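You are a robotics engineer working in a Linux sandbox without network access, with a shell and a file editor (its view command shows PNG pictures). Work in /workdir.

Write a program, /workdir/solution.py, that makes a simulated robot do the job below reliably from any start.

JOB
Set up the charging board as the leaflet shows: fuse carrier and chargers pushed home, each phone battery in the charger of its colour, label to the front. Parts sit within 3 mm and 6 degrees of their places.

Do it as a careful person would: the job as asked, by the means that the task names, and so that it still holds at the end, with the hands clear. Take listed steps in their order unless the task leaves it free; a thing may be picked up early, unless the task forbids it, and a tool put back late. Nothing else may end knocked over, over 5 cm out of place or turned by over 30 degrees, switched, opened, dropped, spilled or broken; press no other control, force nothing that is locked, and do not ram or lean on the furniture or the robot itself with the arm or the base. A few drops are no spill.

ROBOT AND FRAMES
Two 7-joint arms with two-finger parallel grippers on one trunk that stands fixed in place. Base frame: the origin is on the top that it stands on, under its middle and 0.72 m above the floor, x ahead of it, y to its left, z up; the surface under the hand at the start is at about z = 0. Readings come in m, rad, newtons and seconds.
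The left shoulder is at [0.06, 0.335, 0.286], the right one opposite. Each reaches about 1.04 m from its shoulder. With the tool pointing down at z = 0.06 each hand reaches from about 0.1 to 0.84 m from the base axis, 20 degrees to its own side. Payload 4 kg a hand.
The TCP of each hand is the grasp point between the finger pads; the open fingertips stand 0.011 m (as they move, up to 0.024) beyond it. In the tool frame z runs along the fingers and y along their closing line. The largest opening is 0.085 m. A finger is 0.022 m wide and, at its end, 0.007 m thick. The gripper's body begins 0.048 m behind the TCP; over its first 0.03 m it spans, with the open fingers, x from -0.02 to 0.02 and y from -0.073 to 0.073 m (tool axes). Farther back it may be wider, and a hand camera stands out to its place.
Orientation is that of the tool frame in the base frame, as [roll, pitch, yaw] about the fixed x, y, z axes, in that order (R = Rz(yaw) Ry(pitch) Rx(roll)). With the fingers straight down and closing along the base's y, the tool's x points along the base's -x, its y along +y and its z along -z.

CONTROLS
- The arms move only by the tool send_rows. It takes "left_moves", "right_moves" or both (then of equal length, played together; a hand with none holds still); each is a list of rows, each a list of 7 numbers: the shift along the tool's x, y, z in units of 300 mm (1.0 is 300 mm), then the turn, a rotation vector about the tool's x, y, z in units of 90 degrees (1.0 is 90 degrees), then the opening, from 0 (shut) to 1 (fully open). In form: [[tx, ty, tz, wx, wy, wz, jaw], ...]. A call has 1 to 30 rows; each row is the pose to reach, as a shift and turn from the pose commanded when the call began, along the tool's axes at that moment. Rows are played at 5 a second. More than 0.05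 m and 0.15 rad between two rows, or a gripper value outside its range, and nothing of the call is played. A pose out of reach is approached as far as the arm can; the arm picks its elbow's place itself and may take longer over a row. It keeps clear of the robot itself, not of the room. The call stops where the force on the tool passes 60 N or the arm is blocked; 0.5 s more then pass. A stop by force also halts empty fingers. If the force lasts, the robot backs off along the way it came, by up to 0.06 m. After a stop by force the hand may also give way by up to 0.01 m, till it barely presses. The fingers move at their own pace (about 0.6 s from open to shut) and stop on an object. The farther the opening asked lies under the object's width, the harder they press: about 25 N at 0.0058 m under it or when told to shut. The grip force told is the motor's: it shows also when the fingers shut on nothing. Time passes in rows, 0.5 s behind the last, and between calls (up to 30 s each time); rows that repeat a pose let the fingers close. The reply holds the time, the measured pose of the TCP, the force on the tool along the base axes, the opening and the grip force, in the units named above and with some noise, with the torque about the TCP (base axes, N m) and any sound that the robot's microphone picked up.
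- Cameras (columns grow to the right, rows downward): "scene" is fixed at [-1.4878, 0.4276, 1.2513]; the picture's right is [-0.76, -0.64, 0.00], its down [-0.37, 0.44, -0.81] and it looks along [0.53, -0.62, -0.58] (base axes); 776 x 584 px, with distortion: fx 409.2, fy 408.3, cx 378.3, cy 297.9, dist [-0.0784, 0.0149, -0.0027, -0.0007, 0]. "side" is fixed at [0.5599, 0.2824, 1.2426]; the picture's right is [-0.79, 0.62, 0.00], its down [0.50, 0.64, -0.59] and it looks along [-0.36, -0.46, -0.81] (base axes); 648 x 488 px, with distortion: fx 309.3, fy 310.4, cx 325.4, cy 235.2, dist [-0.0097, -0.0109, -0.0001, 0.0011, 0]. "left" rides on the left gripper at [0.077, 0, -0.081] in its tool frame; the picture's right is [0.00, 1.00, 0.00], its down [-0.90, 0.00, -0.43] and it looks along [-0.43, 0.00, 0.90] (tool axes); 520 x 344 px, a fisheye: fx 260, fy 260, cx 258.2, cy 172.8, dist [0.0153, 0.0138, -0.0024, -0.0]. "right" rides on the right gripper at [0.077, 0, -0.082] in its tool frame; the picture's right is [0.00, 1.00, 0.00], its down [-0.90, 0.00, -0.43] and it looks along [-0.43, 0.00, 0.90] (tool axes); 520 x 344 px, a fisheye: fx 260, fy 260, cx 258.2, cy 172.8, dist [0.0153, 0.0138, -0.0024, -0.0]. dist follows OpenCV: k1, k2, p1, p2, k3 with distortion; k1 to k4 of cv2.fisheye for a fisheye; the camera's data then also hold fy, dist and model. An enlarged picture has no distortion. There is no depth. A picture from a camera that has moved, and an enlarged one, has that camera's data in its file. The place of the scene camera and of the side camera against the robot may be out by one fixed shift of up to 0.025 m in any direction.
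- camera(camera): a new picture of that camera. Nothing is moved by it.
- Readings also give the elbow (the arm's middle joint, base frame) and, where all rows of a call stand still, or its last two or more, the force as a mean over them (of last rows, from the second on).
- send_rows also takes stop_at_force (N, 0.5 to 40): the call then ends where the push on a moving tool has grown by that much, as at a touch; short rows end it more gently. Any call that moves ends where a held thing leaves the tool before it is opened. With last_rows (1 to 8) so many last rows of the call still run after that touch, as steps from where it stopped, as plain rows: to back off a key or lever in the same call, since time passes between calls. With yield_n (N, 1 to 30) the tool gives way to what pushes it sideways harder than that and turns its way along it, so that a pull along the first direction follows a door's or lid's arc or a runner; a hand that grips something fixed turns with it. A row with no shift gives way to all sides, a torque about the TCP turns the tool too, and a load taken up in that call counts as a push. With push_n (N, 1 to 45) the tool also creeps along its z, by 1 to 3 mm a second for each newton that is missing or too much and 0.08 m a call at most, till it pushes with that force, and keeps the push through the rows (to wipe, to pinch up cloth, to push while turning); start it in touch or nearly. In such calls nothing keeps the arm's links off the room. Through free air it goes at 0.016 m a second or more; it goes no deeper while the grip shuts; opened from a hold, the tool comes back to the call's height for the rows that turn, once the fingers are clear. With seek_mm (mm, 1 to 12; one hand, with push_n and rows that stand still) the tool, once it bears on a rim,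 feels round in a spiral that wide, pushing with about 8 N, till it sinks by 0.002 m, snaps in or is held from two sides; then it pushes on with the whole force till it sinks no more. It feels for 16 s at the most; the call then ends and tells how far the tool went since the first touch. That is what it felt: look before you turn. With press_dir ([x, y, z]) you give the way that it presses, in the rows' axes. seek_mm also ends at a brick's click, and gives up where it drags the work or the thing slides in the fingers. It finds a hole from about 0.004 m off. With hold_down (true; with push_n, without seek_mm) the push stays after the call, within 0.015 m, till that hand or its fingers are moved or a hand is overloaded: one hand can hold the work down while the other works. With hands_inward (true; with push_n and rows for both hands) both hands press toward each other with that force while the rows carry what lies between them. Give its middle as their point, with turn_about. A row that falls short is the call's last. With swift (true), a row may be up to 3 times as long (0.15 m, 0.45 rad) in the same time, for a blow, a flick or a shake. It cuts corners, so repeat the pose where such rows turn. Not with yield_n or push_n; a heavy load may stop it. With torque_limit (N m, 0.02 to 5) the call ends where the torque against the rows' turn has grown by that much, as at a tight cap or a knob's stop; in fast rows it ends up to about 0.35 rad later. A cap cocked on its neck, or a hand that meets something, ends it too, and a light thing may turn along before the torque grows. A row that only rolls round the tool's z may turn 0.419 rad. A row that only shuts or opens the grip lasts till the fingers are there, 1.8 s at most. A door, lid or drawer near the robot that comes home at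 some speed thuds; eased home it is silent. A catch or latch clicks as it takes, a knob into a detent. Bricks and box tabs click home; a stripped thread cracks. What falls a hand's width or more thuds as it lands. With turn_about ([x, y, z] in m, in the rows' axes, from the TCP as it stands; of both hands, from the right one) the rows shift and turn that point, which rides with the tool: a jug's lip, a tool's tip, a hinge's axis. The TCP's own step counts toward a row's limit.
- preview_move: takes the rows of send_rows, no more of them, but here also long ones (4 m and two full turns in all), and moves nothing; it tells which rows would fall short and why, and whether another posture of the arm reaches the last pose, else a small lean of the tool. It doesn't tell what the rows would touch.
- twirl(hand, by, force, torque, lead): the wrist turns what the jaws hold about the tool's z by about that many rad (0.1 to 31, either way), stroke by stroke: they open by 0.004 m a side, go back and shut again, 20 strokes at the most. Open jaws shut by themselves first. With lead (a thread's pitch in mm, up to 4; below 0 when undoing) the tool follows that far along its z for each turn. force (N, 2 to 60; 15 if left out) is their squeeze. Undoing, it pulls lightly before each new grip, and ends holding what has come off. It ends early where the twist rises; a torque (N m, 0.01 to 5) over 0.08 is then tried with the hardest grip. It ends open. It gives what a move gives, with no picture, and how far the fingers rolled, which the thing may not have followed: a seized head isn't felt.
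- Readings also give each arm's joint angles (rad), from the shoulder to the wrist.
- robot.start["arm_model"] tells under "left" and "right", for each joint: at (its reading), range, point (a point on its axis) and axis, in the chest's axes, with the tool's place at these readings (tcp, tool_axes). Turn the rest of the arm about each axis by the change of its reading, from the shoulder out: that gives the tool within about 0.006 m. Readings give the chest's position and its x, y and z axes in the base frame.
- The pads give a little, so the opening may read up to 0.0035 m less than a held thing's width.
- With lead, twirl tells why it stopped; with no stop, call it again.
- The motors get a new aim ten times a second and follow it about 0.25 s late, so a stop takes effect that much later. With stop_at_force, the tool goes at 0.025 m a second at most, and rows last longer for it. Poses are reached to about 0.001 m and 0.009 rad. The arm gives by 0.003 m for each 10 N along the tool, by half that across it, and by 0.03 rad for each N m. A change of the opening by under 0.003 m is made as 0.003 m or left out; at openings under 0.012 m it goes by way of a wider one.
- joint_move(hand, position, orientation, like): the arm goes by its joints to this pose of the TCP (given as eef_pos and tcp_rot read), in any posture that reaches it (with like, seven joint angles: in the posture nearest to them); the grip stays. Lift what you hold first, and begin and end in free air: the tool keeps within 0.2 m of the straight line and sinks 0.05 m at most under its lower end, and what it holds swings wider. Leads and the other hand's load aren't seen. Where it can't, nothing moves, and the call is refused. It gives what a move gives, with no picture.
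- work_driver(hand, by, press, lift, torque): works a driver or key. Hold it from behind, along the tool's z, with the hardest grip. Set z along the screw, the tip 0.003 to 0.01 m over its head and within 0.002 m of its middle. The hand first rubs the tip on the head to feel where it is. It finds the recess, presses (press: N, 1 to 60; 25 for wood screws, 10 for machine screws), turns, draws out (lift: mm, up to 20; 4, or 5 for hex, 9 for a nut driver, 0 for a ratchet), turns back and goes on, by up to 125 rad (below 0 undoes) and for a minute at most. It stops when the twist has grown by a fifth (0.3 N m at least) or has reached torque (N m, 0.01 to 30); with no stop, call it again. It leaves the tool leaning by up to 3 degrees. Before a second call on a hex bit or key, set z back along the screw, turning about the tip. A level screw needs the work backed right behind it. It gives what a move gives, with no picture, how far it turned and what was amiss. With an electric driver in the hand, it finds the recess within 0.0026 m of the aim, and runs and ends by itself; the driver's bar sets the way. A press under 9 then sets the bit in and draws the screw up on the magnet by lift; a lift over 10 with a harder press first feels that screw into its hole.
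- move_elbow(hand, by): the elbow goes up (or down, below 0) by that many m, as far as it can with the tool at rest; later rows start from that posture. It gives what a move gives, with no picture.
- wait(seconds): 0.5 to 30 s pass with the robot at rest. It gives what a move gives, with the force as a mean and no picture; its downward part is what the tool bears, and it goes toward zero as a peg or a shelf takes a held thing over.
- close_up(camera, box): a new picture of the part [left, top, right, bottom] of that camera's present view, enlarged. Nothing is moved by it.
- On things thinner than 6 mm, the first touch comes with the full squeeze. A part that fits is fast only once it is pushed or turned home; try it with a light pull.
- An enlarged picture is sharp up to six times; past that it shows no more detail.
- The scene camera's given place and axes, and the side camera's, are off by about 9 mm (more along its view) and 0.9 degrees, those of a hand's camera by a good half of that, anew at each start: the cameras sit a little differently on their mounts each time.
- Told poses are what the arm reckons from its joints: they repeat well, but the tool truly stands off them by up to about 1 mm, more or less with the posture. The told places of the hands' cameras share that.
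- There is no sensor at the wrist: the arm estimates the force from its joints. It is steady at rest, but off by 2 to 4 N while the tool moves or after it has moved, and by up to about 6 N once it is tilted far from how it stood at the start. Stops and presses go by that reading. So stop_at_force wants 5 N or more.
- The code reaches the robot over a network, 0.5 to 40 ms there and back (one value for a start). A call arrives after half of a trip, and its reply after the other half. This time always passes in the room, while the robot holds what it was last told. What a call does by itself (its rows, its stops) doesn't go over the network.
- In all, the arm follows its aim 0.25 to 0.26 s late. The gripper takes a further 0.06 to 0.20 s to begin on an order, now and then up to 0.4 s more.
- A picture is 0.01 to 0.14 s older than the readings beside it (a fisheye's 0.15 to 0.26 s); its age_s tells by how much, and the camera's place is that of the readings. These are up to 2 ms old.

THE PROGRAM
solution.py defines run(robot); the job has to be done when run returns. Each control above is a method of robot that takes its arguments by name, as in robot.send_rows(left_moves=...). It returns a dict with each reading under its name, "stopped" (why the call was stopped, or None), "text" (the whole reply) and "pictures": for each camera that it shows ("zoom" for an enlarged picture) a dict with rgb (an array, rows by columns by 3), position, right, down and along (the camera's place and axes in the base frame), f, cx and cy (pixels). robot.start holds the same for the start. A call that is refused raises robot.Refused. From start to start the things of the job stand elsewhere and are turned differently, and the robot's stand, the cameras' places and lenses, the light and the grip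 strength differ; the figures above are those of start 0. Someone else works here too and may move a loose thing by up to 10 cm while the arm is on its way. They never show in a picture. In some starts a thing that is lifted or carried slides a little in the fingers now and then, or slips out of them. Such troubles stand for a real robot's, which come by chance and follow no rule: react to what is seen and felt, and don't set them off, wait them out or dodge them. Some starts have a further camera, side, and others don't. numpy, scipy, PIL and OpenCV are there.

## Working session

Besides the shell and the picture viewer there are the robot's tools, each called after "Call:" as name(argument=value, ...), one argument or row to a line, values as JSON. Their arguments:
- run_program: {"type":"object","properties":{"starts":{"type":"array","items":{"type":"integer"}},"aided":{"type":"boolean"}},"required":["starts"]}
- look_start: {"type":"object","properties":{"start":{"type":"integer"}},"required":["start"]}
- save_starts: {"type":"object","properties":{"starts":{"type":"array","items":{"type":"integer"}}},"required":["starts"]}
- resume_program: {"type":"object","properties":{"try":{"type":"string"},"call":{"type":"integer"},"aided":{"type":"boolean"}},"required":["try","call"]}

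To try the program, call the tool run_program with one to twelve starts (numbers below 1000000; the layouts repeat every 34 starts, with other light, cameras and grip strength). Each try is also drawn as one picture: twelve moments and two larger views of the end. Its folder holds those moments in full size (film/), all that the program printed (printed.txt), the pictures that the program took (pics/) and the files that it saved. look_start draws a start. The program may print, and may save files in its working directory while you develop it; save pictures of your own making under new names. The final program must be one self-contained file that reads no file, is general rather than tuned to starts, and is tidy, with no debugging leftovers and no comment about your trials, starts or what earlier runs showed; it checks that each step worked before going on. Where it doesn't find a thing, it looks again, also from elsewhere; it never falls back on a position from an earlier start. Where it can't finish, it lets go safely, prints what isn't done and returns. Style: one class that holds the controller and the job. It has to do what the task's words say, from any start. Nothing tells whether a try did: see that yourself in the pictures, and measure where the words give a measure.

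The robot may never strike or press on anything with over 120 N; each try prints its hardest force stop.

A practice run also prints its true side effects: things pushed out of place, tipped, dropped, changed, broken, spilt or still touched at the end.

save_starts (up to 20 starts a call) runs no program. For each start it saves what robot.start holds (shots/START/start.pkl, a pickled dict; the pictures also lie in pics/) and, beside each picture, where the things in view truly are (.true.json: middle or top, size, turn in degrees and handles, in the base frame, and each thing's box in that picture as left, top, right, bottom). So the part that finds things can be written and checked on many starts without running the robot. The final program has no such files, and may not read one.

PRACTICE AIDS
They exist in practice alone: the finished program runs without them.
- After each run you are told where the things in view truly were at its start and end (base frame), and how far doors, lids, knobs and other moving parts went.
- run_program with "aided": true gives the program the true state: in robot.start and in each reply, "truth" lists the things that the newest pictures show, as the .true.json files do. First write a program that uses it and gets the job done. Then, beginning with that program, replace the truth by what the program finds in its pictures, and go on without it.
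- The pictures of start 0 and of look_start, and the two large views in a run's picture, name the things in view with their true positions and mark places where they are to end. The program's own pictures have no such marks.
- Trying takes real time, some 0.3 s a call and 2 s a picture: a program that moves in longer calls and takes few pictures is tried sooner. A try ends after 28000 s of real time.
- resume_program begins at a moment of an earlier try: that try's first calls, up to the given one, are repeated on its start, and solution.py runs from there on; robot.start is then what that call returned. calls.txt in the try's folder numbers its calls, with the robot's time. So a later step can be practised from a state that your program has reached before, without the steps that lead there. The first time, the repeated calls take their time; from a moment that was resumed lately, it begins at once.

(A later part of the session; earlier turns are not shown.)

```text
 yellow charger ([-0.0, -0.0, -18.0], -84.0, 0)  
37.6 rel {} l [0.3164, 0.0351, 0.0628] Fz 2.1 w 0.0461 40.4 yellow charger ([-0.0, -0.0, -19.0], -84.0, 0)  
38.7 rel {} l [0.3162, 0.0352, 0.0932] Fz -1.9 w 0.0461 40.4 yellow charger ([-0.0, -0.0, -19.0], -84.0, 0)  
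40.0 go [0.316 0.035 0.19 ] l [0.3157, 0.0355, 0.1902] Fz -1.6 w 0.0461 40.4 yellow charger ([0.0, 1.0, -19.0], -84.0, 0)  
41.3 go [0.4595 0.056  0.19  ] l [0.46, 0.0566, 0.1889] Fz -0.9 w 0.0461 40.8 yellow charger ([0.0, 0.0, -19.0], -90.0, 0)  
41.3 see l [0.46, 0.0566, 0.1889] Fz -0.9 w 0.0461 40.8 yellow charger ([0.0, 0.0, -19.0], -90.0, 0) ['taken'] 
42.2 go [0.4595 0.0556 0.1159] l [0.4597, 0.0547, 0.1169] Fz 1.5 w 0.0461 40.2 yellow charger ([0.0, 0.0, -19.0], -90.0, 0)  
42.9 go [0.4595 0.0556 0.1159] l [0.4587, 0.0556, 0.115] Fz 0.3 w 0.0461 40.9 yellow charger ([0.0, 0.0, -19.0], -90.0, 0)  
44.5 rel {'stop_at_force': 8} l [0.4595, 0.0554, 0.0969] Fz -2.6 w 0.0461 40.4 yellow charger ([-1.0, 1.0, -19.0], -90.0, 0) ['stopped in row 3 (left hand): the force on the tool changed '] 
47.6 rel {'push_n': 28, 'seek_mm' l [0.4595, 0.0551, 0.0876] Fz 1.4 w 0.0461 40.3 yellow charger ([-1.0, -0.0, -19.0], -90.0, 0) ['the left tool went since the first touch: [0.0, -0.0002, -0.', 'heard: snap', 'stopped in row 1 (left hand): it sank and bears again, or is'] 
48.5 rel {} l [0.4595, 0.055, 0.0864] Fz 0.8 w 0.056 0.0 yellow charger ([-1.0, 0.0, -17.0], -90.0, 0)  
49.6 rel {} l [0.4597, 0.055, 0.1895] Fz 1.3 w 0.056 0.0 yellow charger ([-1.0, 0.0, -120.0], -90.0, 0)  
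51.1 go [0.322 0.195 0.2  ] l [0.3221, 0.1947, 0.2007] Fz 0.1 w 0.0589 0.1 red charger ([-0.0, 0.0, -157.0], -90.0, 0)  
Traceback (most recent call last):
  File "solution.py", line 101, in run
    b.see(h)
    ~~~~~^^^
  File "solution.py", line 87, in see
    r=s.r.camera(camera=h); s.last={**s.last,**r}; s.show(h,'see')
                                                   ~~~~~~^^^^^^^^^
  File "solution.py", line 81, in show
    if o and k!=s.cur and (np.linalg.norm(np.subtract(t['centre'],o['centre']))>0.0025 or abs(t['yaw']-o['yaw'])>3): ch.append((k,o['centre'],t['centre'],t['yaw'],t['tilt']))
                                                                                              ~^^^^^^^
KeyError: 'yaw'

start 8: the program crashed; ended at 24 s after 21 calls; force stops 0; side effects: cb charger yellow is still touched; picture: runs/010_start8/film.png
truly, at the start (base frame, m): red phone battery middle [0.322, -0.351, 0.039], turned -90.0 degrees; yellow phone battery middle [0.322, -0.195, 0.039], turned -90.0 degrees; green phone battery middle [0.322, -0.403, 0.039], turned -90.0 degrees; blue phone battery middle [0.322, -0.247, 0.039], turned -90.0 degrees; orange phone battery middle [0.322, -0.299, 0.039], turned -90.0 degrees; fuse carrier middle [0.44, -0.36, 0.03], turned -90.0 degrees; red charger middle [0.322, 0.195, 0.044], turned -90.0 degrees; yellow charger middle [0.322, 0.055, 0.044], turned -90.0 degrees; green charger middle [0.322, 0.335, 0.044], turned -90.0 degrees; blue charger middle [0.322, 0.125, 0.044], turned -90.0 degrees; orange charger middle [0.322, 0.265, 0.044], turned -90.0 degrees; charging strip middle [0.458, -0.03, 0.037], turned -90.0 degrees; grey work mat middle [0.38, -0.03, 0.019], turned -90.0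 degrees; glue tube middle [0.63, 0.25, 0.042], turned -90.0 degrees; charging leaflet middle [0.669, -0.042, 0.133], turned -89.0 degrees; paste jar middle [0.63, 0.34, 0.036], turned -90.0 degrees
truly, at the end (base frame, m): red phone battery middle [0.322, -0.351, 0.039], turned -90.0 degrees; yellow phone battery middle [0.322, -0.195, 0.039], turned -90.0 degrees; green phone battery middle [0.322, -0.403, 0.039], turned -90.0 degrees; blue phone battery middle [0.322, -0.247, 0.039], turned -90.0 degrees; orange phone battery middle [0.322, -0.299, 0.039], turned -90.0 degrees; fuse carrier middle [0.46, -0.196, 0.061], turned -90.0 degrees; red charger middle [0.322, 0.195, 0.044], turned -90.0 degrees; yellow charger middle [0.322, 0.054, 0.044], turned -90.0 degrees; green charger middle [0.322, 0.335, 0.044], turned -90.0 degrees; blue charger middle [0.322, 0.125, 0.044], turned -90.0 degrees; orange charger middle [0.322, 0.265, 0.044], turned -90.0 degrees; grey work mat middle [0.38, -0.03, 0.019], turned -90.0 degrees; charging strip middle [0.458, -0.03, 0.037], turned -90.0 degrees; charging leaflet middle [0.669, -0.042, 0.133], turned -89.0 degrees; glue tube middle [0.63, 0.25, 0.042], turned -90.0 degrees; blue cloth middle [0.273, 0.469, 0.021], its own corners [[0.346, 0.557, 0.001], [0.238, 0.537, 0.001], [0.216, 0.378, 0.001], [0.391, 0.474, 0.015]], 22% lying open
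-0.196   0.19  ] r [0.4584, -0.1958, 0.1883] Fz 2.3 w 0.022 29.1 fuse carrier ([-0.0, -0.0, -27.0], -90.0, 0)  
8.1 see r [0.4584, -0.1958, 0.1883] Fz 2.3 w 0.022 29.1 fuse carrier ([-0.0, -0.0, -27.0], -90.0, 0) ['taken'] 
9.1 go [ 0.4599 -0.1958  0.1163] r [0.4601, -0.1948, 0.116] Fz 0.9 w 0.022 29.0 fuse carrier ([-0.0, -0.0, -28.0], -90.0, 0)  
9.8 go [ 0.4599 -0.1958  0.1163] r [0.4605, -0.1968, 0.1171] Fz 0.0 w 0.022 28.7 fuse carrier ([-1.0, -0.0, -27.0], -90.0, 0)  
11.4 rel {'stop_at_force': 8} r [0.4602, -0.1963, 0.0981] Fz -1.4 w 0.022 29.2 fuse carrier ([-0.0, 0.0, -27.0], -90.0, 0) ['stopped in row 3 (right hand): the force on the tool changed'] 
15.2 rel {'push_n': 28, 'seek_mm' r [0.4607, -0.1963, 0.0885] Fz 3.1 w 0.022 29.2 fuse carrier ([-1.0, 0.0, -27.0], -90.0, 0) ['the right tool went since the first touch: [0.0004, 0.0001, ', 'heard: snap', 'stopped in row 1 (right hand): it sank and bears again, or i'] 
16.1 rel {} r [0.4605, -0.1963, 0.0875] Fz 1.6 w 0.0327 0.0 fuse carrier ([-1.0, 0.0, -26.0], -90.0, 0)  
17.2 rel {} r [0.4598, -0.1963, 0.1898] Fz 1.5 w 0.0327 0.0 fuse carrier ([0.0, 0.0, -129.0], -90.0, 0)  
18.5 go [ 0.36 -0.33  0.25] r [0.36, -0.3302, 0.2494] Fz 1.3 w 0.0327 0.1 fuse carrier ([100.0, 134.0, -188.0], -90.0, 0)  
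20.0 go [0.322 0.055 0.2  ] l [0.322, 0.055, 0.2] Fz 0.3 w 0.0585 0.1 yellow charger ([0.0, 0.0, -156.0], -90.0, 0)  
20.0 see l [0.322, 0.055, 0.2] Fz 0.3 w 0.0585 0.1 yellow charger ([0.0, 0.0, -156.0], -90.0, 0) ['taken'] 
20.9 go [0.322 0.055 0.123] l [0.3223, 0.0551, 0.1228] Fz 1.3 w 0.0585 0.1 yellow charger ([-0.0, -0.0, -79.0], -90.0, 0)  
22.0 go [0.322 0.055 0.063] l [0.3215, 0.0543, 0.063] Fz 1.1 w 0.0585 0.0 yellow charger ([1.0, 1.0, -19.0], -90.0, 0)  
Traceback (most recent call last):
  File "solution.py", line 112, in run
    b.rel(h,jaw=0)
    ~~~~~^^^^^^^^^
  File "solution.py", line 67, in rel
    s.show(h,tag+' %s'%kw)
    ~~~~~~^^^^^^^^^^^^^^^^
  File "solution.py", line 81, in show
    if o and k!=s.cur and (np.linalg.norm(np.subtract(t['centre'],o['centre']))>0.0025 or abs(t['yaw']-o['yaw'])>3): ch.append((k,o['centre'],t['centre'],t['yaw'],t['tilt']))
                                                                                              ~^^^^^^^
KeyError: 'yaw'

start 9: the program crashed; ended at 46 s after 33 calls; force stops 0; side effects: none; picture: runs/010_start9/film.png
truly, at the start (base frame, m): red phone battery middle [0.322, -0.351, 0.039], turned -90.0 degrees; yellow phone battery middle [0.322, -0.195, 0.039], turned -90.0 degrees; green phone battery middle [0.322, -0.403, 0.039], turned -90.0 degrees; blue phone battery middle [0.322, -0.247, 0.039], turned -90.0 degrees; orange phone battery middle [0.322, -0.299, 0.039], turned -90.0 degrees; fuse carrier middle [0.44, -0.36, 0.03], turned -90.0 degrees; red charger middle [0.322, 0.195, 0.044], turned -90.0 degrees; yellow charger middle [0.322, 0.055, 0.044], turned -90.0 degrees; green charger middle [0.322, 0.335, 0.044], turned -90.0 degrees; blue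 charger middle [0.322, 0.125, 0.044], turned -90.0 degrees; orange charger middle [0.322, 0.265, 0.044], turned -90.0 degrees; charging strip middle [0.458, -0.03, 0.037], turned -90.0 degrees; glue tube middle [0.63, 0.25, 0.042], turned -90.0 degrees; grey work mat middle [0.38, -0.03, 0.019], turned -90.0 degrees; charging leaflet middle [0.667, -0.034, 0.133], turned -89.0 degrees; paste jar middle [0.63, 0.34, 0.036], turned -90.0 degrees
truly, at the end (base frame, m): red phone battery middle [0.322, -0.351, 0.039], turned -90.0 degrees; yellow phone battery middle [0.322, -0.195, 0.039], turned -90.0 degrees; green phone battery middle [0.322, -0.403, 0.039], turned -90.0 degrees; blue phone battery middle [0.322, -0.247, 0.039], turned -90.0 degrees; orange phone battery middle [0.322, -0.299, 0.039], turned -90.0 degrees; fuse carrier middle [0.46, -0.196, 0.061], turned -90.0 degrees; red charger middle [0.322, 0.195, 0.044], turned -90.0 degrees; yellow charger middle [0.459, 0.056, 0.069], turned -90.0 degrees; green charger middle [0.322, 0.335, 0.044], turned -90.0 degrees; blue charger middle [0.322, 0.125, 0.044], turned -90.0 degrees; orange charger middle [0.322, 0.265, 0.044], turned -90.0 degrees; grey work mat middle [0.38, -0.03, 0.019], turned -90.0 degrees; charging strip middle [0.458, -0.03, 0.037], turned -90.0 degrees; blue cloth middle [0.273, 0.469, 0.021], its own corners [[0.346, 0.557, 0.001], [0.238, 0.537, 0.001], [0.216, 0.378, 0.001], [0.391, 0.474, 0.015]], 22% lying open; glue tube middle [0.63, 0.25, 0.042], turned -90.0 degrees; paste jar middle [0.63, 0.34, 0.036], turned -90.0 degrees
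.0 yellow charger ([-1.0, -0.0, -18.0], -90.0, 0)  
23.6 rel {} l [0.3225, 0.0551, 0.0627] Fz 1.4 w 0.046 32.3 yellow charger ([-1.0, -0.0, -19.0], -90.0, 0)  
24.8 rel {} l [0.3228, 0.055, 0.093] Fz 0.2 w 0.046 32.2 yellow charger ([-1.0, 0.0, -19.0], -90.0, 0)  
25.9 go [0.322 0.055 0.19 ] l [0.321, 0.0551, 0.1899] Fz -1.5 w 0.046 33.3 yellow charger ([0.0, -0.0, -19.0], -90.0, 0)  
27.3 go [0.4595 0.056  0.19  ] l [0.4605, 0.0561, 0.19] Fz -0.1 w 0.046 32.7 yellow charger ([1.0, -0.0, -24.0], -90.0, 0)  
27.3 see l [0.4605, 0.0561, 0.19] Fz -0.1 w 0.046 32.7 yellow charger ([1.0, -0.0, -24.0], -90.0, 0) ['taken'] 
28.2 go [0.459  0.0561 0.121 ] l [0.4586, 0.0549, 0.1211] Fz -1.0 w 0.046 32.6 yellow charger ([-1.0, 0.0, -24.0], -90.0, 0)  
29.1 go [0.459  0.0561 0.121 ] l [0.4592, 0.0563, 0.1206] Fz 1.6 w 0.046 32.5 yellow charger ([-0.0, -0.0, -24.0], -90.0, 0)  
31.0 rel {'stop_at_force': 8} l [0.4597, 0.0561, 0.0985] Fz -3.4 w 0.046 32.8 yellow charger ([0.0, -0.0, -24.0], -90.0, 0) ['stopped in row 3 (left hand): the force on the tool changed '] 
42.1 rel {'push_n': 28, 'seek_mm' l [0.4599, 0.0557, 0.0916] Fz 2.0 w 0.046 32.8 yellow charger ([-1.0, 0.0, -23.0], -90.0, 0) ['the left tool went since the first touch: [0.0003, -0.0001, ', 'heard: snap', 'stopped in row 1 (left hand): it sank and bears again, or is'] 
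43.0 rel {} l [0.4597, 0.056, 0.0903] Fz 1.4 w 0.0548 0.1 yellow charger ([-1.0, 0.0, -21.0], -90.0, 0)  
44.1 rel {} l [0.4592, 0.0565, 0.1892] Fz -0.3 w 0.0548 0.0 yellow charger ([-0.0, -1.0, -120.0], -90.0, 0)  
45.6 go [0.322 0.195 0.2  ] l [0.3223, 0.1946, 0.1992] Fz -0.1 w 0.058 0.0 red charger ([-0.0, 0.0, -155.0], -90.0, 0)  
Traceback (most recent call last):
  File "solution.py", line 101, in run
    b.see(h)
    ~~~~~^^^
  File "solution.py", line 87, in see
    r=s.r.camera(camera=h); s.last={**s.last,**r}; s.show(h,'see')
                                                   ~~~~~~^^^^^^^^^
  File "solution.py", line 81, in show
    if o and k!=s.cur and (np.linalg.norm(np.subtract(t['centre'],o['centre']))>0.0025 or abs(t['yaw']-o['yaw'])>3): ch.append((k,o['centre'],t['centre'],t['yaw'],t['tilt']))
                                                                                              ~^^^^^^^
KeyError: 'yaw'

start 17: the program crashed; ended at 26 s after 21 calls; force stops 0; side effects: cb charger yellow is still touched; picture: runs/010_start17/film.png
truly, at the start (base frame, m): red phone battery middle [0.322, -0.351, 0.039], turned -90.0 degrees; yellow phone battery middle [0.322, -0.195, 0.039], turned -90.0 degrees; green phone battery middle [0.322, -0.403, 0.039], turned -90.0 degrees; blue phone battery middle [0.322, -0.247, 0.039], turned -90.0 degrees; orange phone battery middle [0.322, -0.299, 0.039], turned -90.0 degrees; fuse carrier middle [0.44, -0.36, 0.03], turned -90.0 degrees; red charger middle [0.322, 0.195, 0.044], turned -90.0 degrees; yellow charger middle [0.322, 0.055, 0.044], turned -90.0 degrees; green charger middle [0.322, 0.335, 0.044], turned -90.0 degrees; blue charger middle [0.322, 0.125, 0.044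], turned -90.0 degrees; orange charger middle [0.322, 0.265, 0.044], turned -90.0 degrees; charging strip middle [0.458, -0.03, 0.037], turned -90.0 degrees; glue tube middle [0.63, 0.25, 0.042], turned -90.0 degrees; grey work mat middle [0.38, -0.03, 0.019], turned -90.0 degrees; charging leaflet middle [0.664, -0.062, 0.133], turned -90.0 degrees; paste jar middle [0.63, 0.34, 0.036], turned -90.0 degrees
truly, at the end (base frame, m): red phone battery middle [0.322, -0.351, 0.039], turned -90.0 degrees; yellow phone battery middle [0.322, -0.195, 0.039], turned -90.0 degrees; green phone battery middle [0.322, -0.403, 0.039], turned -90.0 degrees; blue phone battery middle [0.322, -0.247, 0.039], turned -90.0 degrees; orange phone battery middle [0.322, -0.299, 0.039], turned -90.0 degrees; fuse carrier middle [0.46, -0.196, 0.061], turned -90.0 degrees; red charger middle [0.322, 0.195, 0.044], turned -90.0 degrees; yellow charger middle [0.322, 0.055, 0.044], turned -90.0 degrees; green charger middle [0.322, 0.335, 0.044], turned -90.0 degrees; blue charger middle [0.322, 0.125, 0.044], turned -90.0 degrees; orange charger middle [0.322, 0.265, 0.044], turned -90.0 degrees; grey work mat middle [0.38, -0.03, 0.019], turned -90.0 degrees; charging strip middle [0.458, -0.03, 0.037], turned -90.0 degrees; charging leaflet middle [0.664, -0.062, 0.133], turned -90.0 degrees; glue tube middle [0.63, 0.25, 0.042], turned -90.0 degrees; blue cloth middle [0.273, 0.469, 0.021], its own corners [[0.346, 0.557, 0.001], [0.238, 0.537, 0.001], [0.216, 0.378, 0.001], [0.391, 0.474, 0.015]], 22% lying open
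9  ] r [0.4596, -0.1965, 0.1902] Fz 0.1 w 0.022 34.9 fuse carrier ([-1.0, -1.0, -27.0], -90.0, 1)  
9.1 see r [0.4596, -0.1965, 0.1902] Fz 0.1 w 0.022 34.9 fuse carrier ([-1.0, -1.0, -27.0], -90.0, 1) ['taken'] 
10.0 go [ 0.4601 -0.1955  0.1162] r [0.4595, -0.1956, 0.1155] Fz 0.4 w 0.022 35.1 fuse carrier ([-1.0, -0.0, -28.0], -90.0, 1)  
11.5 go [ 0.4601 -0.1955  0.1162] r [0.4598, -0.1946, 0.1154] Fz 0.4 w 0.022 34.3 fuse carrier ([0.0, -0.0, -27.0], -90.0, 1)  
12.9 rel {'stop_at_force': 8} r [0.4603, -0.1954, 0.104] Fz 0.9 w 0.022 34.5 fuse carrier ([-0.0, 0.0, -27.0], -90.0, 1) ['stopped in row 3 (right hand): the force on the tool changed'] 
16.4 rel {'push_n': 28, 'seek_mm' r [0.4601, -0.1962, 0.0882] Fz 1.5 w 0.022 34.7 fuse carrier ([-0.0, 0.0, -27.0], -90.0, 0) ['the right tool went since the first touch: [0.0001, -0.0008,', 'heard: snap', 'stopped in row 1 (right hand): it sank and bears again, or i'] 
17.5 rel {} r [0.4604, -0.1962, 0.0872] Fz -0.4 w 0.0329 0.0 fuse carrier ([-0.0, 0.0, -26.0], -90.0, 0)  
18.6 rel {} r [0.4596, -0.1962, 0.1891] Fz -2.8 w 0.0329 0.2 fuse carrier ([0.0, 0.0, -128.0], -90.0, 0)  
20.1 go [ 0.36 -0.33  0.25] r [0.36, -0.3287, 0.251] Fz -1.0 w 0.0329 0.1 fuse carrier ([100.0, 133.0, -190.0], -90.0, 0)  
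21.7 go [0.322 0.055 0.2  ] l [0.3215, 0.0547, 0.1994] Fz 0.0 w 0.0583 0.1 yellow charger ([1.0, 0.0, -155.0], -90.0, 0)  
21.7 see l [0.3215, 0.0547, 0.1994] Fz 0.0 w 0.0583 0.1 yellow charger ([1.0, 0.0, -155.0], -90.0, 0) ['taken'] 
22.6 go [0.322 0.055 0.123] l [0.3225, 0.0548, 0.1236] Fz -0.1 w 0.0583 0.0 yellow charger ([-1.0, 0.0, -80.0], -90.0, 0)  
23.9 go [0.322 0.055 0.063] l [0.322, 0.055, 0.0622] Fz -0.9 w 0.0583 0.1 yellow charger ([0.0, 0.0, -18.0], -90.0, 0)  
Traceback (most recent call last):
  File "solution.py", line 112, in run
    b.rel(h,jaw=0)
    ~~~~~^^^^^^^^^
  File "solution.py", line 67, in rel
    s.show(h,tag+' %s'%kw)
    ~~~~~~^^^^^^^^^^^^^^^^
  File "solution.py", line 81, in show
    if o and k!=s.cur and (np.linalg.norm(np.subtract(t['centre'],o['centre']))>0.0025 or abs(t['yaw']-o['yaw'])>3): ch.append((k,o['centre'],t['centre'],t['yaw'],t['tilt']))
                                                                                              ~^^^^^^^
KeyError: 'yaw'

start 21: the program crashed; ended at 51 s after 33 calls; force stops 0; side effects: none; picture: runs/010_start21/film.png
truly, at the start (base frame, m): red phone battery middle [0.322, -0.351, 0.039], turned -90.0 degrees; yellow phone battery middle [0.322, -0.195, 0.039], turned -90.0 degrees; green phone battery middle [0.322, -0.403, 0.039], turned -90.0 degrees; blue phone battery middle [0.322, -0.247, 0.039], turned -90.0 degrees; orange phone battery middle [0.322, -0.299, 0.039], turned -90.0 degrees; fuse carrier middle [0.44, -0.36, 0.03], turned -90.0 degrees; red charger middle [0.322, 0.195, 0.044], turned -90.0 degrees; yellow charger middle [0.322, 0.055, 0.044], turned -90.0 degrees; green charger middle [0.322, 0.335, 0.044], turned -90.0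 degrees; blue charger middle [0.322, 0.125, 0.044], turned -90.0 degrees; orange charger middle [0.322, 0.265, 0.044], turned -90.0 degrees; charging strip middle [0.458, -0.03, 0.037], turned -90.0 degrees; glue tube middle [0.63, 0.25, 0.042], turned -90.0 degrees; grey work mat middle [0.38, -0.03, 0.019], turned -90.0 degrees; charging leaflet middle [0.675, -0.03, 0.133], turned -90.0 degrees; paste jar middle [0.63, 0.34, 0.036], turned -90.0 degrees
truly, at the end (base frame, m): red phone battery middle [0.322, -0.351, 0.039], turned -90.0 degrees; yellow phone battery middle [0.322, -0.195, 0.039], turned -90.0 degrees; green phone battery middle [0.322, -0.403, 0.039], turned -90.0 degrees; blue phone battery middle [0.322, -0.247, 0.039], turned -90.0 degrees; orange phone battery middle [0.322, -0.299, 0.039], turned -90.0 degrees; fuse carrier middle [0.46, -0.196, 0.061], turned -90.0 degrees; red charger middle [0.322, 0.195, 0.044], turned -90.0 degrees; yellow charger middle [0.46, 0.056, 0.069], turned -90.0 degrees; green charger middle [0.322, 0.335, 0.044], turned -90.0 degrees; blue charger middle [0.322, 0.125, 0.044], turned -90.0 degrees; orange charger middle [0.322, 0.265, 0.044], turned -90.0 degrees; grey work mat middle [0.38, -0.03, 0.019], turned -90.0 degrees; charging strip middle [0.458, -0.03, 0.037], turned -90.0 degrees; blue cloth middle [0.273, 0.469, 0.021], its own corners [[0.346, 0.557, 0.001], [0.238, 0.537, 0.001], [0.216, 0.378, 0.001], [0.391, 0.474, 0.015]], 22% lying open; glue tube middle [0.63, 0.25, 0.042], turned -90.0 degrees; paste jar middle [0.63, 0.34, 0.036], turned -90.0 degrees
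ow charger ([-1.0, 1.0, -20.0], -90.0, 0)  
29.9 rel {} l [0.3227, 0.0544, 0.0639] Fz 0.4 w 0.046 42.7 yellow charger ([-1.0, 1.0, -20.0], -90.0, 0)  
31.0 rel {} l [0.3228, 0.0547, 0.0934] Fz -1.9 w 0.046 42.8 yellow charger ([-1.0, 0.0, -20.0], -90.0, 0)  
32.2 go [0.322 0.055 0.19 ] l [0.3218, 0.0546, 0.1904] Fz -1.9 w 0.046 43.0 yellow charger ([-1.0, 0.0, -20.0], -90.0, 0)  
33.6 go [0.4595 0.056  0.19  ] l [0.4599, 0.0573, 0.1884] Fz -0.5 w 0.046 42.7 yellow charger ([-1.0, -0.0, -20.0], -90.0, 0)  
33.6 see l [0.4599, 0.0573, 0.1884] Fz -0.5 w 0.046 42.7 yellow charger ([-1.0, 1.0, -20.0], -90.0, 0) ['taken'] 
34.5 go [0.4604 0.0553 0.1174] l [0.4605, 0.0551, 0.1182] Fz -0.4 w 0.046 43.0 yellow charger ([-1.0, -0.0, -20.0], -90.0, 0)  
35.2 go [0.4604 0.0553 0.1174] l [0.4603, 0.0552, 0.117] Fz 0.3 w 0.046 42.5 yellow charger ([-0.0, -0.0, -20.0], -90.0, 0)  
37.0 rel {'stop_at_force': 8} l [0.4608, 0.0555, 0.0946] Fz -5.2 w 0.046 43.0 yellow charger ([-1.0, 1.0, -21.0], -90.0, 0) ['stopped in row 3 (left hand): the force on the tool changed '] 
46.9 rel {'push_n': 28, 'seek_mm' l [0.4607, 0.0558, 0.0889] Fz 1.6 w 0.046 42.7 yellow charger ([-1.0, 0.0, -20.0], -90.0, 0) ['the left tool went since the first touch: [0.0, 0.0002, -0.0', 'heard: snap', 'stopped in row 1 (left hand): it sank and bears again, or is'] 
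48.2 rel {} l [0.4608, 0.0557, 0.0878] Fz 1.4 w 0.0561 0.0 yellow charger ([-1.0, 0.0, -19.0], -90.0, 0)  
49.5 rel {} l [0.4606, 0.056, 0.1893] Fz -0.7 w 0.0561 0.0 yellow charger ([-1.0, 0.0, -120.0], -90.0, 0)  
51.1 go [0.322 0.195 0.2  ] l [0.3225, 0.1953, 0.1999] Fz 1.3 w 0.0587 0.0 red charger ([-1.0, -0.0, -156.0], -90.0, 0)  
Traceback (most recent call last):
  File "solution.py", line 101, in run
    b.see(h)
    ~~~~~^^^
  File "solution.py", line 87, in see
    r=s.r.camera(camera=h); s.last={**s.last,**r}; s.show(h,'see')
                                                   ~~~~~~^^^^^^^^^
  File "solution.py", line 81, in show
    if o and k!=s.cur and (np.linalg.norm(np.subtract(t['centre'],o['centre']))>0.0025 or abs(t['yaw']-o['yaw'])>3): ch.append((k,o['centre'],t['centre'],t['yaw'],t['tilt']))
                                                                                              ~^^^^^^^
KeyError: 'yaw'

start 22: the program crashed; ended at 29 s after 21 calls; force stops 0; side effects: cb charger yellow is still touched; picture: runs/010_start22/film.png
truly, at the start (base frame, m): red phone battery middle [0.322, -0.351, 0.039], turned -90.0 degrees; yellow phone battery middle [0.322, -0.195, 0.039], turned -90.0 degrees; green phone battery middle [0.322, -0.403, 0.039], turned -90.0 degrees; blue phone battery middle [0.322, -0.247, 0.039], turned -90.0 degrees; orange phone battery middle [0.322, -0.299, 0.039], turned -90.0 degrees; fuse carrier middle [0.44, -0.36, 0.03], turned -90.0 degrees; red charger middle [0.322, 0.195, 0.044], turned -90.0 degrees; yellow charger middle [0.322, 0.055, 0.044], turned -90.0 degrees; green charger middle [0.322, 0.335, 0.044], turned -90.0 degrees; blue charger middle [0.322, 0.125, 0.044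], turned -90.0 degrees; orange charger middle [0.322, 0.265, 0.044], turned -90.0 degrees; charging strip middle [0.458, -0.03, 0.037], turned -90.0 degrees; glue tube middle [0.63, 0.25, 0.042], turned -90.0 degrees; grey work mat middle [0.38, -0.03, 0.019], turned -90.0 degrees; paste jar middle [0.63, 0.34, 0.036], turned -90.0 degrees; charging leaflet middle [0.675, -0.03, 0.133], turned -90.0 degrees
truly, at the end (base frame, m): red phone battery middle [0.322, -0.351, 0.039], turned -90.0 degrees; yellow phone battery middle [0.322, -0.195, 0.039], turned -90.0 degrees; green phone battery middle [0.322, -0.403, 0.039], turned -90.0 degrees; blue phone battery middle [0.322, -0.247, 0.039], turned -90.0 degrees; orange phone battery middle [0.322, -0.299, 0.039], turned -90.0 degrees; fuse carrier middle [0.459, -0.196, 0.065], turned -91.0 degrees; red charger middle [0.322, 0.195, 0.044], turned -90.0 degrees; yellow charger middle [0.322, 0.055, 0.044], turned -90.0 degrees; green charger middle [0.322, 0.335, 0.044], turned -90.0 degrees; blue charger middle [0.322, 0.125, 0.044], turned -90.0 degrees; orange charger middle [0.322, 0.265, 0.044], turned -90.0 degrees; grey work mat middle [0.38, -0.03, 0.019], turned -90.0 degrees; charging strip middle [0.458, -0.03, 0.037], turned -90.0 degrees; charging leaflet middle [0.675, -0.03, 0.133], turned -90.0 degrees; glue tube middle [0.63, 0.25, 0.042], turned -90.0 degrees; blue cloth middle [0.273, 0.469, 0.021], its own corners [[0.346, 0.557, 0.001], [0.238, 0.537, 0.001], [0.216, 0.378, 0.001], [0.391, 0.474, 0.015]], 22% lying open
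28.0], -90.0, 0) ['head pan, tilt: [0.01, 1.009]'] 
10.0 go [ 0.4601 -0.1961  0.1166] r [0.4608, -0.1963, 0.1169] Fz -0.6 w 0.0219 39.6 fuse carrier ([0.0, -1.0, -27.0], -90.0, 0) ['head pan, tilt: [0.01, 1.009]'] 
11.9 rel {'stop_at_force': 8} r [0.4603, -0.196, 0.0938] Fz -0.2 w 0.0219 39.8 fuse carrier ([-0.0, 0.0, -27.0], -90.0, 0) ['head pan, tilt: [0.01, 1.009]', 'stopped in row 3 (right hand): the force on the tool changed'] 
19.9 rel {'push_n': 28, 'seek_mm' r [0.4584, -0.196, 0.0921] Fz -0.2 w 0.0219 38.6 fuse carrier ([1.0, 0.0, -27.0], -91.0, 2) ['the right tool went since the first touch: [-0.0018, 0.0, -0', 'head pan, tilt: [0.01, 1.009]', 'stopped in row 1 (right hand): it sank and bears again, or i'] 
20.8 rel {} r [0.4583, -0.1959, 0.092] Fz -1.5 w 0.0327 0.2 fuse carrier ([1.0, -0.0, -27.0], -91.0, 1) ['head pan, tilt: [0.01, 1.009]'] 
21.9 rel {} r [0.4583, -0.1961, 0.1929] Fz -0.7 w 0.0327 0.1 fuse carrier ([1.0, 0.0, -128.0], -91.0, 1) ['head pan, tilt: [0.01, 1.009]'] 
23.2 go [ 0.36 -0.33  0.25] r [0.3605, -0.3297, 0.2509] Fz -0.8 w 0.0327 0.0 fuse carrier ([99.0, 134.0, -186.0], -91.0, 1) ['head pan, tilt: [0.01, 1.009]'] 
24.7 go [0.322 0.055 0.2  ] l [0.3213, 0.0545, 0.1999] Fz 2.5 w 0.0583 0.0 yellow charger ([1.0, 1.0, -156.0], -90.0, 0) ['head pan, tilt: [0.01, 1.009]'] 
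24.7 see l [0.3213, 0.0545, 0.1999] Fz 2.5 w 0.0583 0.0 yellow charger ([1.0, 1.0, -156.0], -90.0, 0) ['taken'] 
25.6 go [0.322 0.055 0.123] l [0.3227, 0.0553, 0.1231] Fz 2.5 w 0.0583 0.0 yellow charger ([-1.0, -0.0, -79.0], -90.0, 0) ['head pan, tilt: [0.01, 1.009]'] 
26.9 go [0.322 0.055 0.063] l [0.3223, 0.0549, 0.0633] Fz 1.6 w 0.0583 0.1 yellow charger ([-0.0, 0.0, -19.0], -90.0, 0) ['head pan, tilt: [0.01, 1.009]'] 
Traceback (most recent call last):
  File "solution.py", line 112, in run
    b.rel(h,jaw=0)
    ~~~~~^^^^^^^^^
  File "solution.py", line 67, in rel
    s.show(h,tag+' %s'%kw)
    ~~~~~~^^^^^^^^^^^^^^^^
  File "solution.py", line 81, in show
    if o and k!=s.cur and (np.linalg.norm(np.subtract(t['centre'],o['centre']))>0.0025 or abs(t['yaw']-o['yaw'])>3): ch.append((k,o['centre'],t['centre'],t['yaw'],t['tilt']))
                                                                                              ~^^^^^^^
KeyError: 'yaw'

start 23: the program crashed; ended at 39 s after 21 calls; force stops 0; side effects: cb charger yellow is still touched; picture: runs/010_start23/film.png
truly, at the start (base frame, m): red phone battery middle [0.322, -0.351, 0.039], turned -90.0 degrees; yellow phone battery middle [0.322, -0.195, 0.039], turned -90.0 degrees; green phone battery middle [0.322, -0.403, 0.039], turned -90.0 degrees; blue phone battery middle [0.322, -0.247, 0.039], turned -90.0 degrees; orange phone battery middle [0.322, -0.299, 0.039], turned -90.0 degrees; fuse carrier middle [0.44, -0.36, 0.03], turned -90.0 degrees; red charger middle [0.322, 0.195, 0.044], turned -90.0 degrees; yellow charger middle [0.322, 0.055, 0.044], turned -90.0 degrees; green charger middle [0.322, 0.335, 0.044], turned -90.0 degrees; blue charger middle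 [0.322, 0.125, 0.044], turned -90.0 degrees; orange charger middle [0.322, 0.265, 0.044], turned -90.0 degrees; charging strip middle [0.458, -0.03, 0.037], turned -90.0 degrees; grey work mat middle [0.38, -0.03, 0.019], turned -90.0 degrees; charging leaflet middle [0.675, -0.03, 0.133], turned -90.0 degrees; glue tube middle [0.63, 0.25, 0.042], turned -90.0 degrees; paste jar middle [0.63, 0.34, 0.036], turned -90.0 degrees
truly, at the end (base frame, m): red phone battery middle [0.322, -0.351, 0.039], turned -90.0 degrees; yellow phone battery middle [0.322, -0.195, 0.039], turned -90.0 degrees; green phone battery middle [0.322, -0.403, 0.039], turned -90.0 degrees; blue phone battery middle [0.322, -0.247, 0.039], turned -90.0 degrees; orange phone battery middle [0.322, -0.299, 0.039], turned -90.0 degrees; fuse carrier middle [0.459, -0.196, 0.066], turned -90.0 degrees; red charger middle [0.322, 0.195, 0.044], turned -90.0 degrees; yellow charger middle [0.322, 0.055, 0.044], turned -90.0 degrees; green charger middle [0.322, 0.335, 0.044], turned -90.0 degrees; blue charger middle [0.322, 0.125, 0.044], turned -90.0 degrees; orange charger middle [0.322, 0.265, 0.044], turned -90.0 degrees; grey work mat middle [0.38, -0.03, 0.019], turned -90.0 degrees; charging strip middle [0.457, -0.03, 0.037], turned -90.0 degrees; charging leaflet middle [0.675, -0.03, 0.133], turned -90.0 degrees; glue tube middle [0.63, 0.25, 0.042], turned -90.0 degrees; blue cloth middle [0.273, 0.469, 0.021], its own corners [[0.346, 0.557, 0.001], [0.238, 0.537, 0.001], [0.216, 0.378, 0.001], [0.391, 0.474, 0.015]], 22% lying open
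0.3 fuse carrier ([0.0, 0.0, -28.0], -90.0, 0)  
8.9 go [ 0.4595 -0.196   0.19  ] r [0.4597, -0.197, 0.1897] Fz -0.2 w 0.0221 29.5 fuse carrier ([0.0, 0.0, -28.0], -90.0, 0)  
8.9 see r [0.4597, -0.197, 0.1897] Fz -0.2 w 0.0221 29.5 fuse carrier ([0.0, 0.0, -28.0], -90.0, 0) ['taken'] 
9.9 go [ 0.4592 -0.196   0.1167] r [0.4593, -0.1955, 0.116] Fz 0.2 w 0.0221 29.7 fuse carrier ([1.0, -1.0, -28.0], -90.0, 0)  
11.3 go [ 0.4592 -0.196   0.1167] r [0.459, -0.1957, 0.1174] Fz -0.7 w 0.0221 29.7 fuse carrier ([0.0, -0.0, -27.0], -90.0, 0)  
13.3 rel {'stop_at_force': 8} r [0.4595, -0.1956, 0.0941] Fz -0.2 w 0.0221 29.9 fuse carrier ([1.0, -0.0, -28.0], -90.0, 0) ['stopped in row 3 (right hand): the force on the tool changed'] 
30.4 rel {'push_n': 28, 'seek_mm' r [0.4582, -0.1952, 0.0927] Fz 8.2 w 0.0221 29.6 fuse carrier ([1.0, -1.0, -28.0], -90.0, 1) ['the right tool went since the first touch: [-0.001, 0.0001, '] 
31.7 rel {} r [0.4581, -0.1952, 0.0931] Fz 0.5 w 0.0329 0.0 fuse carrier ([1.0, -1.0, -27.0], -90.0, 0)  
32.8 rel {} r [0.4577, -0.1949, 0.1909] Fz -0.9 w 0.0329 0.0 fuse carrier ([1.0, -1.0, -125.0], -90.0, 0)  
34.1 go [ 0.36 -0.33  0.25] r [0.3608, -0.3296, 0.2503] Fz -0.9 w 0.0329 0.0 fuse carrier ([98.0, 134.0, -184.0], -90.0, 0)  
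35.6 go [0.322 0.055 0.2  ] l [0.3216, 0.055, 0.2006] Fz -0.8 w 0.0583 0.1 yellow charger ([0.0, 0.0, -157.0], -90.0, 0)  
35.6 see l [0.3216, 0.055, 0.2006] Fz -0.8 w 0.0583 0.1 yellow charger ([0.0, 0.0, -157.0], -90.0, 0) ['taken'] 
36.5 go [0.322 0.055 0.123] l [0.3216, 0.0548, 0.1218] Fz 0.9 w 0.0583 0.0 yellow charger ([0.0, 0.0, -78.0], -90.0, 0)  
37.6 go [0.322 0.055 0.063] l [0.3227, 0.055, 0.0635] Fz 0.7 w 0.0583 0.1 yellow charger ([-1.0, 0.0, -20.0], -90.0, 0)  
Traceback (most recent call last):
  File "solution.py", line 112, in run
    b.rel(h,jaw=0)
    ~~~~~^^^^^^^^^
  File "solution.py", line 67, in rel
    s.show(h,tag+' %s'%kw)
    ~~~~~~^^^^^^^^^^^^^^^^
  File "solution.py", line 81, in show
    if o and k!=s.cur and (np.linalg.norm(np.subtract(t['centre'],o['centre']))>0.0025 or abs(t['yaw']-o['yaw'])>3): ch.append((k,o['centre'],t['centre'],t['yaw'],t['tilt']))
                                                                                              ~^^^^^^^
KeyError: 'yaw'

start 24: the program crashed; ended at 48 s after 33 calls; force stops 0; side effects: none; picture: runs/010_start24/film.png
truly, at the start (base frame, m): red phone battery middle [0.322, -0.351, 0.039], turned -90.0 degrees; yellow phone battery middle [0.322, -0.195, 0.039], turned -90.0 degrees; green phone battery middle [0.322, -0.403, 0.039], turned -90.0 degrees; blue phone battery middle [0.322, -0.247, 0.039], turned -90.0 degrees; orange phone battery middle [0.322, -0.299, 0.039], turned -90.0 degrees; fuse carrier middle [0.44, -0.36, 0.03], turned -90.0 degrees; red charger middle [0.322, 0.195, 0.044], turned -90.0 degrees; yellow charger middle [0.322, 0.055, 0.044], turned -90.0 degrees; green charger middle [0.322, 0.335, 0.044], turned -90.0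 degrees; blue charger middle [0.322, 0.125, 0.044], turned -90.0 degrees; orange charger middle [0.322, 0.265, 0.044], turned -90.0 degrees; charging strip middle [0.458, -0.03, 0.037], turned -90.0 degrees; charging leaflet middle [0.675, -0.03, 0.133], turned -90.0 degrees; grey work mat middle [0.38, -0.03, 0.019], turned -90.0 degrees; glue tube middle [0.63, 0.25, 0.042], turned -90.0 degrees
truly, at the end (base frame, m): red phone battery middle [0.322, -0.351, 0.039], turned -90.0 degrees; yellow phone battery middle [0.322, -0.195, 0.039], turned -90.0 degrees; green phone battery middle [0.322, -0.403, 0.039], turned -90.0 degrees; blue phone battery middle [0.322, -0.247, 0.039], turned -90.0 degrees; orange phone battery middle [0.322, -0.299, 0.039], turned -90.0 degrees; fuse carrier middle [0.46, -0.196, 0.061], turned -90.0 degrees; red charger middle [0.322, 0.195, 0.044], turned -90.0 degrees; yellow charger middle [0.46, 0.056, 0.069], turned -90.0 degrees; green charger middle [0.322, 0.335, 0.044], turned -90.0 degrees; blue charger middle [0.322, 0.125, 0.044], turned -90.0 degrees; orange charger middle [0.322, 0.265, 0.044], turned -90.0 degrees; grey work mat middle [0.38, -0.03, 0.019], turned -90.0 degrees; charging strip middle [0.458, -0.03, 0.037], turned -90.0 degrees; blue cloth middle [0.273, 0.469, 0.021], its own corners [[0.346, 0.557, 0.001], [0.238, 0.537, 0.001], [0.216, 0.378, 0.001], [0.391, 0.474, 0.015]], 22% lying open; glue tube middle [0.63, 0.25, 0.042], turned -90.0 degrees; paste jar middle [0.63, 0.34, 0.036], turned -90.0 degrees
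0584 0.1 yellow charger ([-0.0, 0.0, -19.0], -90.0, 0)  
24.8 rel {} l [0.3222, 0.0548, 0.0631] Fz 1.4 w 0.046 42.4 yellow charger ([-0.0, 0.0, -19.0], -90.0, 0)  
25.9 rel {} l [0.3227, 0.0546, 0.094] Fz -1.4 w 0.046 42.8 yellow charger ([0.0, 0.0, -20.0], -90.0, 0)  
27.0 go [0.322 0.055 0.19 ] l [0.3219, 0.0558, 0.1895] Fz -1.0 w 0.046 42.5 yellow charger ([0.0, 0.0, -19.0], -91.0, 0)  
29.1 go [0.4595 0.056  0.19  ] l [0.4588, 0.0546, 0.1892] Fz 0.5 w 0.046 43.0 yellow charger ([0.0, 0.0, -19.0], -91.0, 0)  
29.1 see l [0.4588, 0.0546, 0.1892] Fz 0.5 w 0.046 43.0 yellow charger ([0.0, 0.0, -19.0], -91.0, 0) ['taken'] 
30.8 go [0.4593 0.0556 0.1162] l [0.4595, 0.0568, 0.1162] Fz -0.5 w 0.046 42.4 yellow charger ([-1.0, 0.0, -19.0], -90.0, 1)  
31.5 go [0.4593 0.0556 0.1162] l [0.4597, 0.0556, 0.1162] Fz 0.4 w 0.046 42.6 yellow charger ([-1.0, 0.0, -19.0], -91.0, 0)  
33.3 rel {'stop_at_force': 8} l [0.4603, 0.0557, 0.0946] Fz -6.0 w 0.046 42.2 yellow charger ([-0.0, 0.0, -20.0], -90.0, 0) ['stopped in row 3 (left hand): the force on the tool changed '] 
44.5 rel {'push_n': 28, 'seek_mm' l [0.4601, 0.0554, 0.0879] Fz 1.0 w 0.046 42.8 yellow charger ([-0.0, 1.0, -19.0], -90.0, 0) ['the left tool went since the first touch: [-0.0001, -0.0001,', 'heard: snap', 'stopped in row 1 (left hand): it sank and bears again, or is'] 
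45.4 rel {} l [0.4599, 0.0556, 0.0869] Fz 1.0 w 0.0559 0.0 yellow charger ([0.0, 0.0, -18.0], -90.0, 0)  
46.6 rel {} l [0.46, 0.0551, 0.1898] Fz 0.8 w 0.0559 0.0 yellow charger ([0.0, 1.0, -121.0], -90.0, 0)  
48.2 go [0.322 0.195 0.2  ] l [0.3212, 0.1959, 0.1999] Fz -0.3 w 0.0589 0.1 red charger ([1.0, -1.0, -156.0], -90.0, 0)  
Traceback (most recent call last):
  File "solution.py", line 101, in run
    b.see(h)
    ~~~~~^^^
  File "solution.py", line 87, in see
    r=s.r.camera(camera=h); s.last={**s.last,**r}; s.show(h,'see')
                                                   ~~~~~~^^^^^^^^^
  File "solution.py", line 81, in show
    if o and k!=s.cur and (np.linalg.norm(np.subtract(t['centre'],o['centre']))>0.0025 or abs(t['yaw']-o['yaw'])>3): ch.append((k,o['centre'],t['centre'],t['yaw'],t['tilt']))
                                                                                              ~^^^^^^^
KeyError: 'yaw'

start 25: the program crashed; ended at 40 s after 21 calls; force stops 0; side effects: cb charger yellow is still touched; picture: runs/010_start25/film.png
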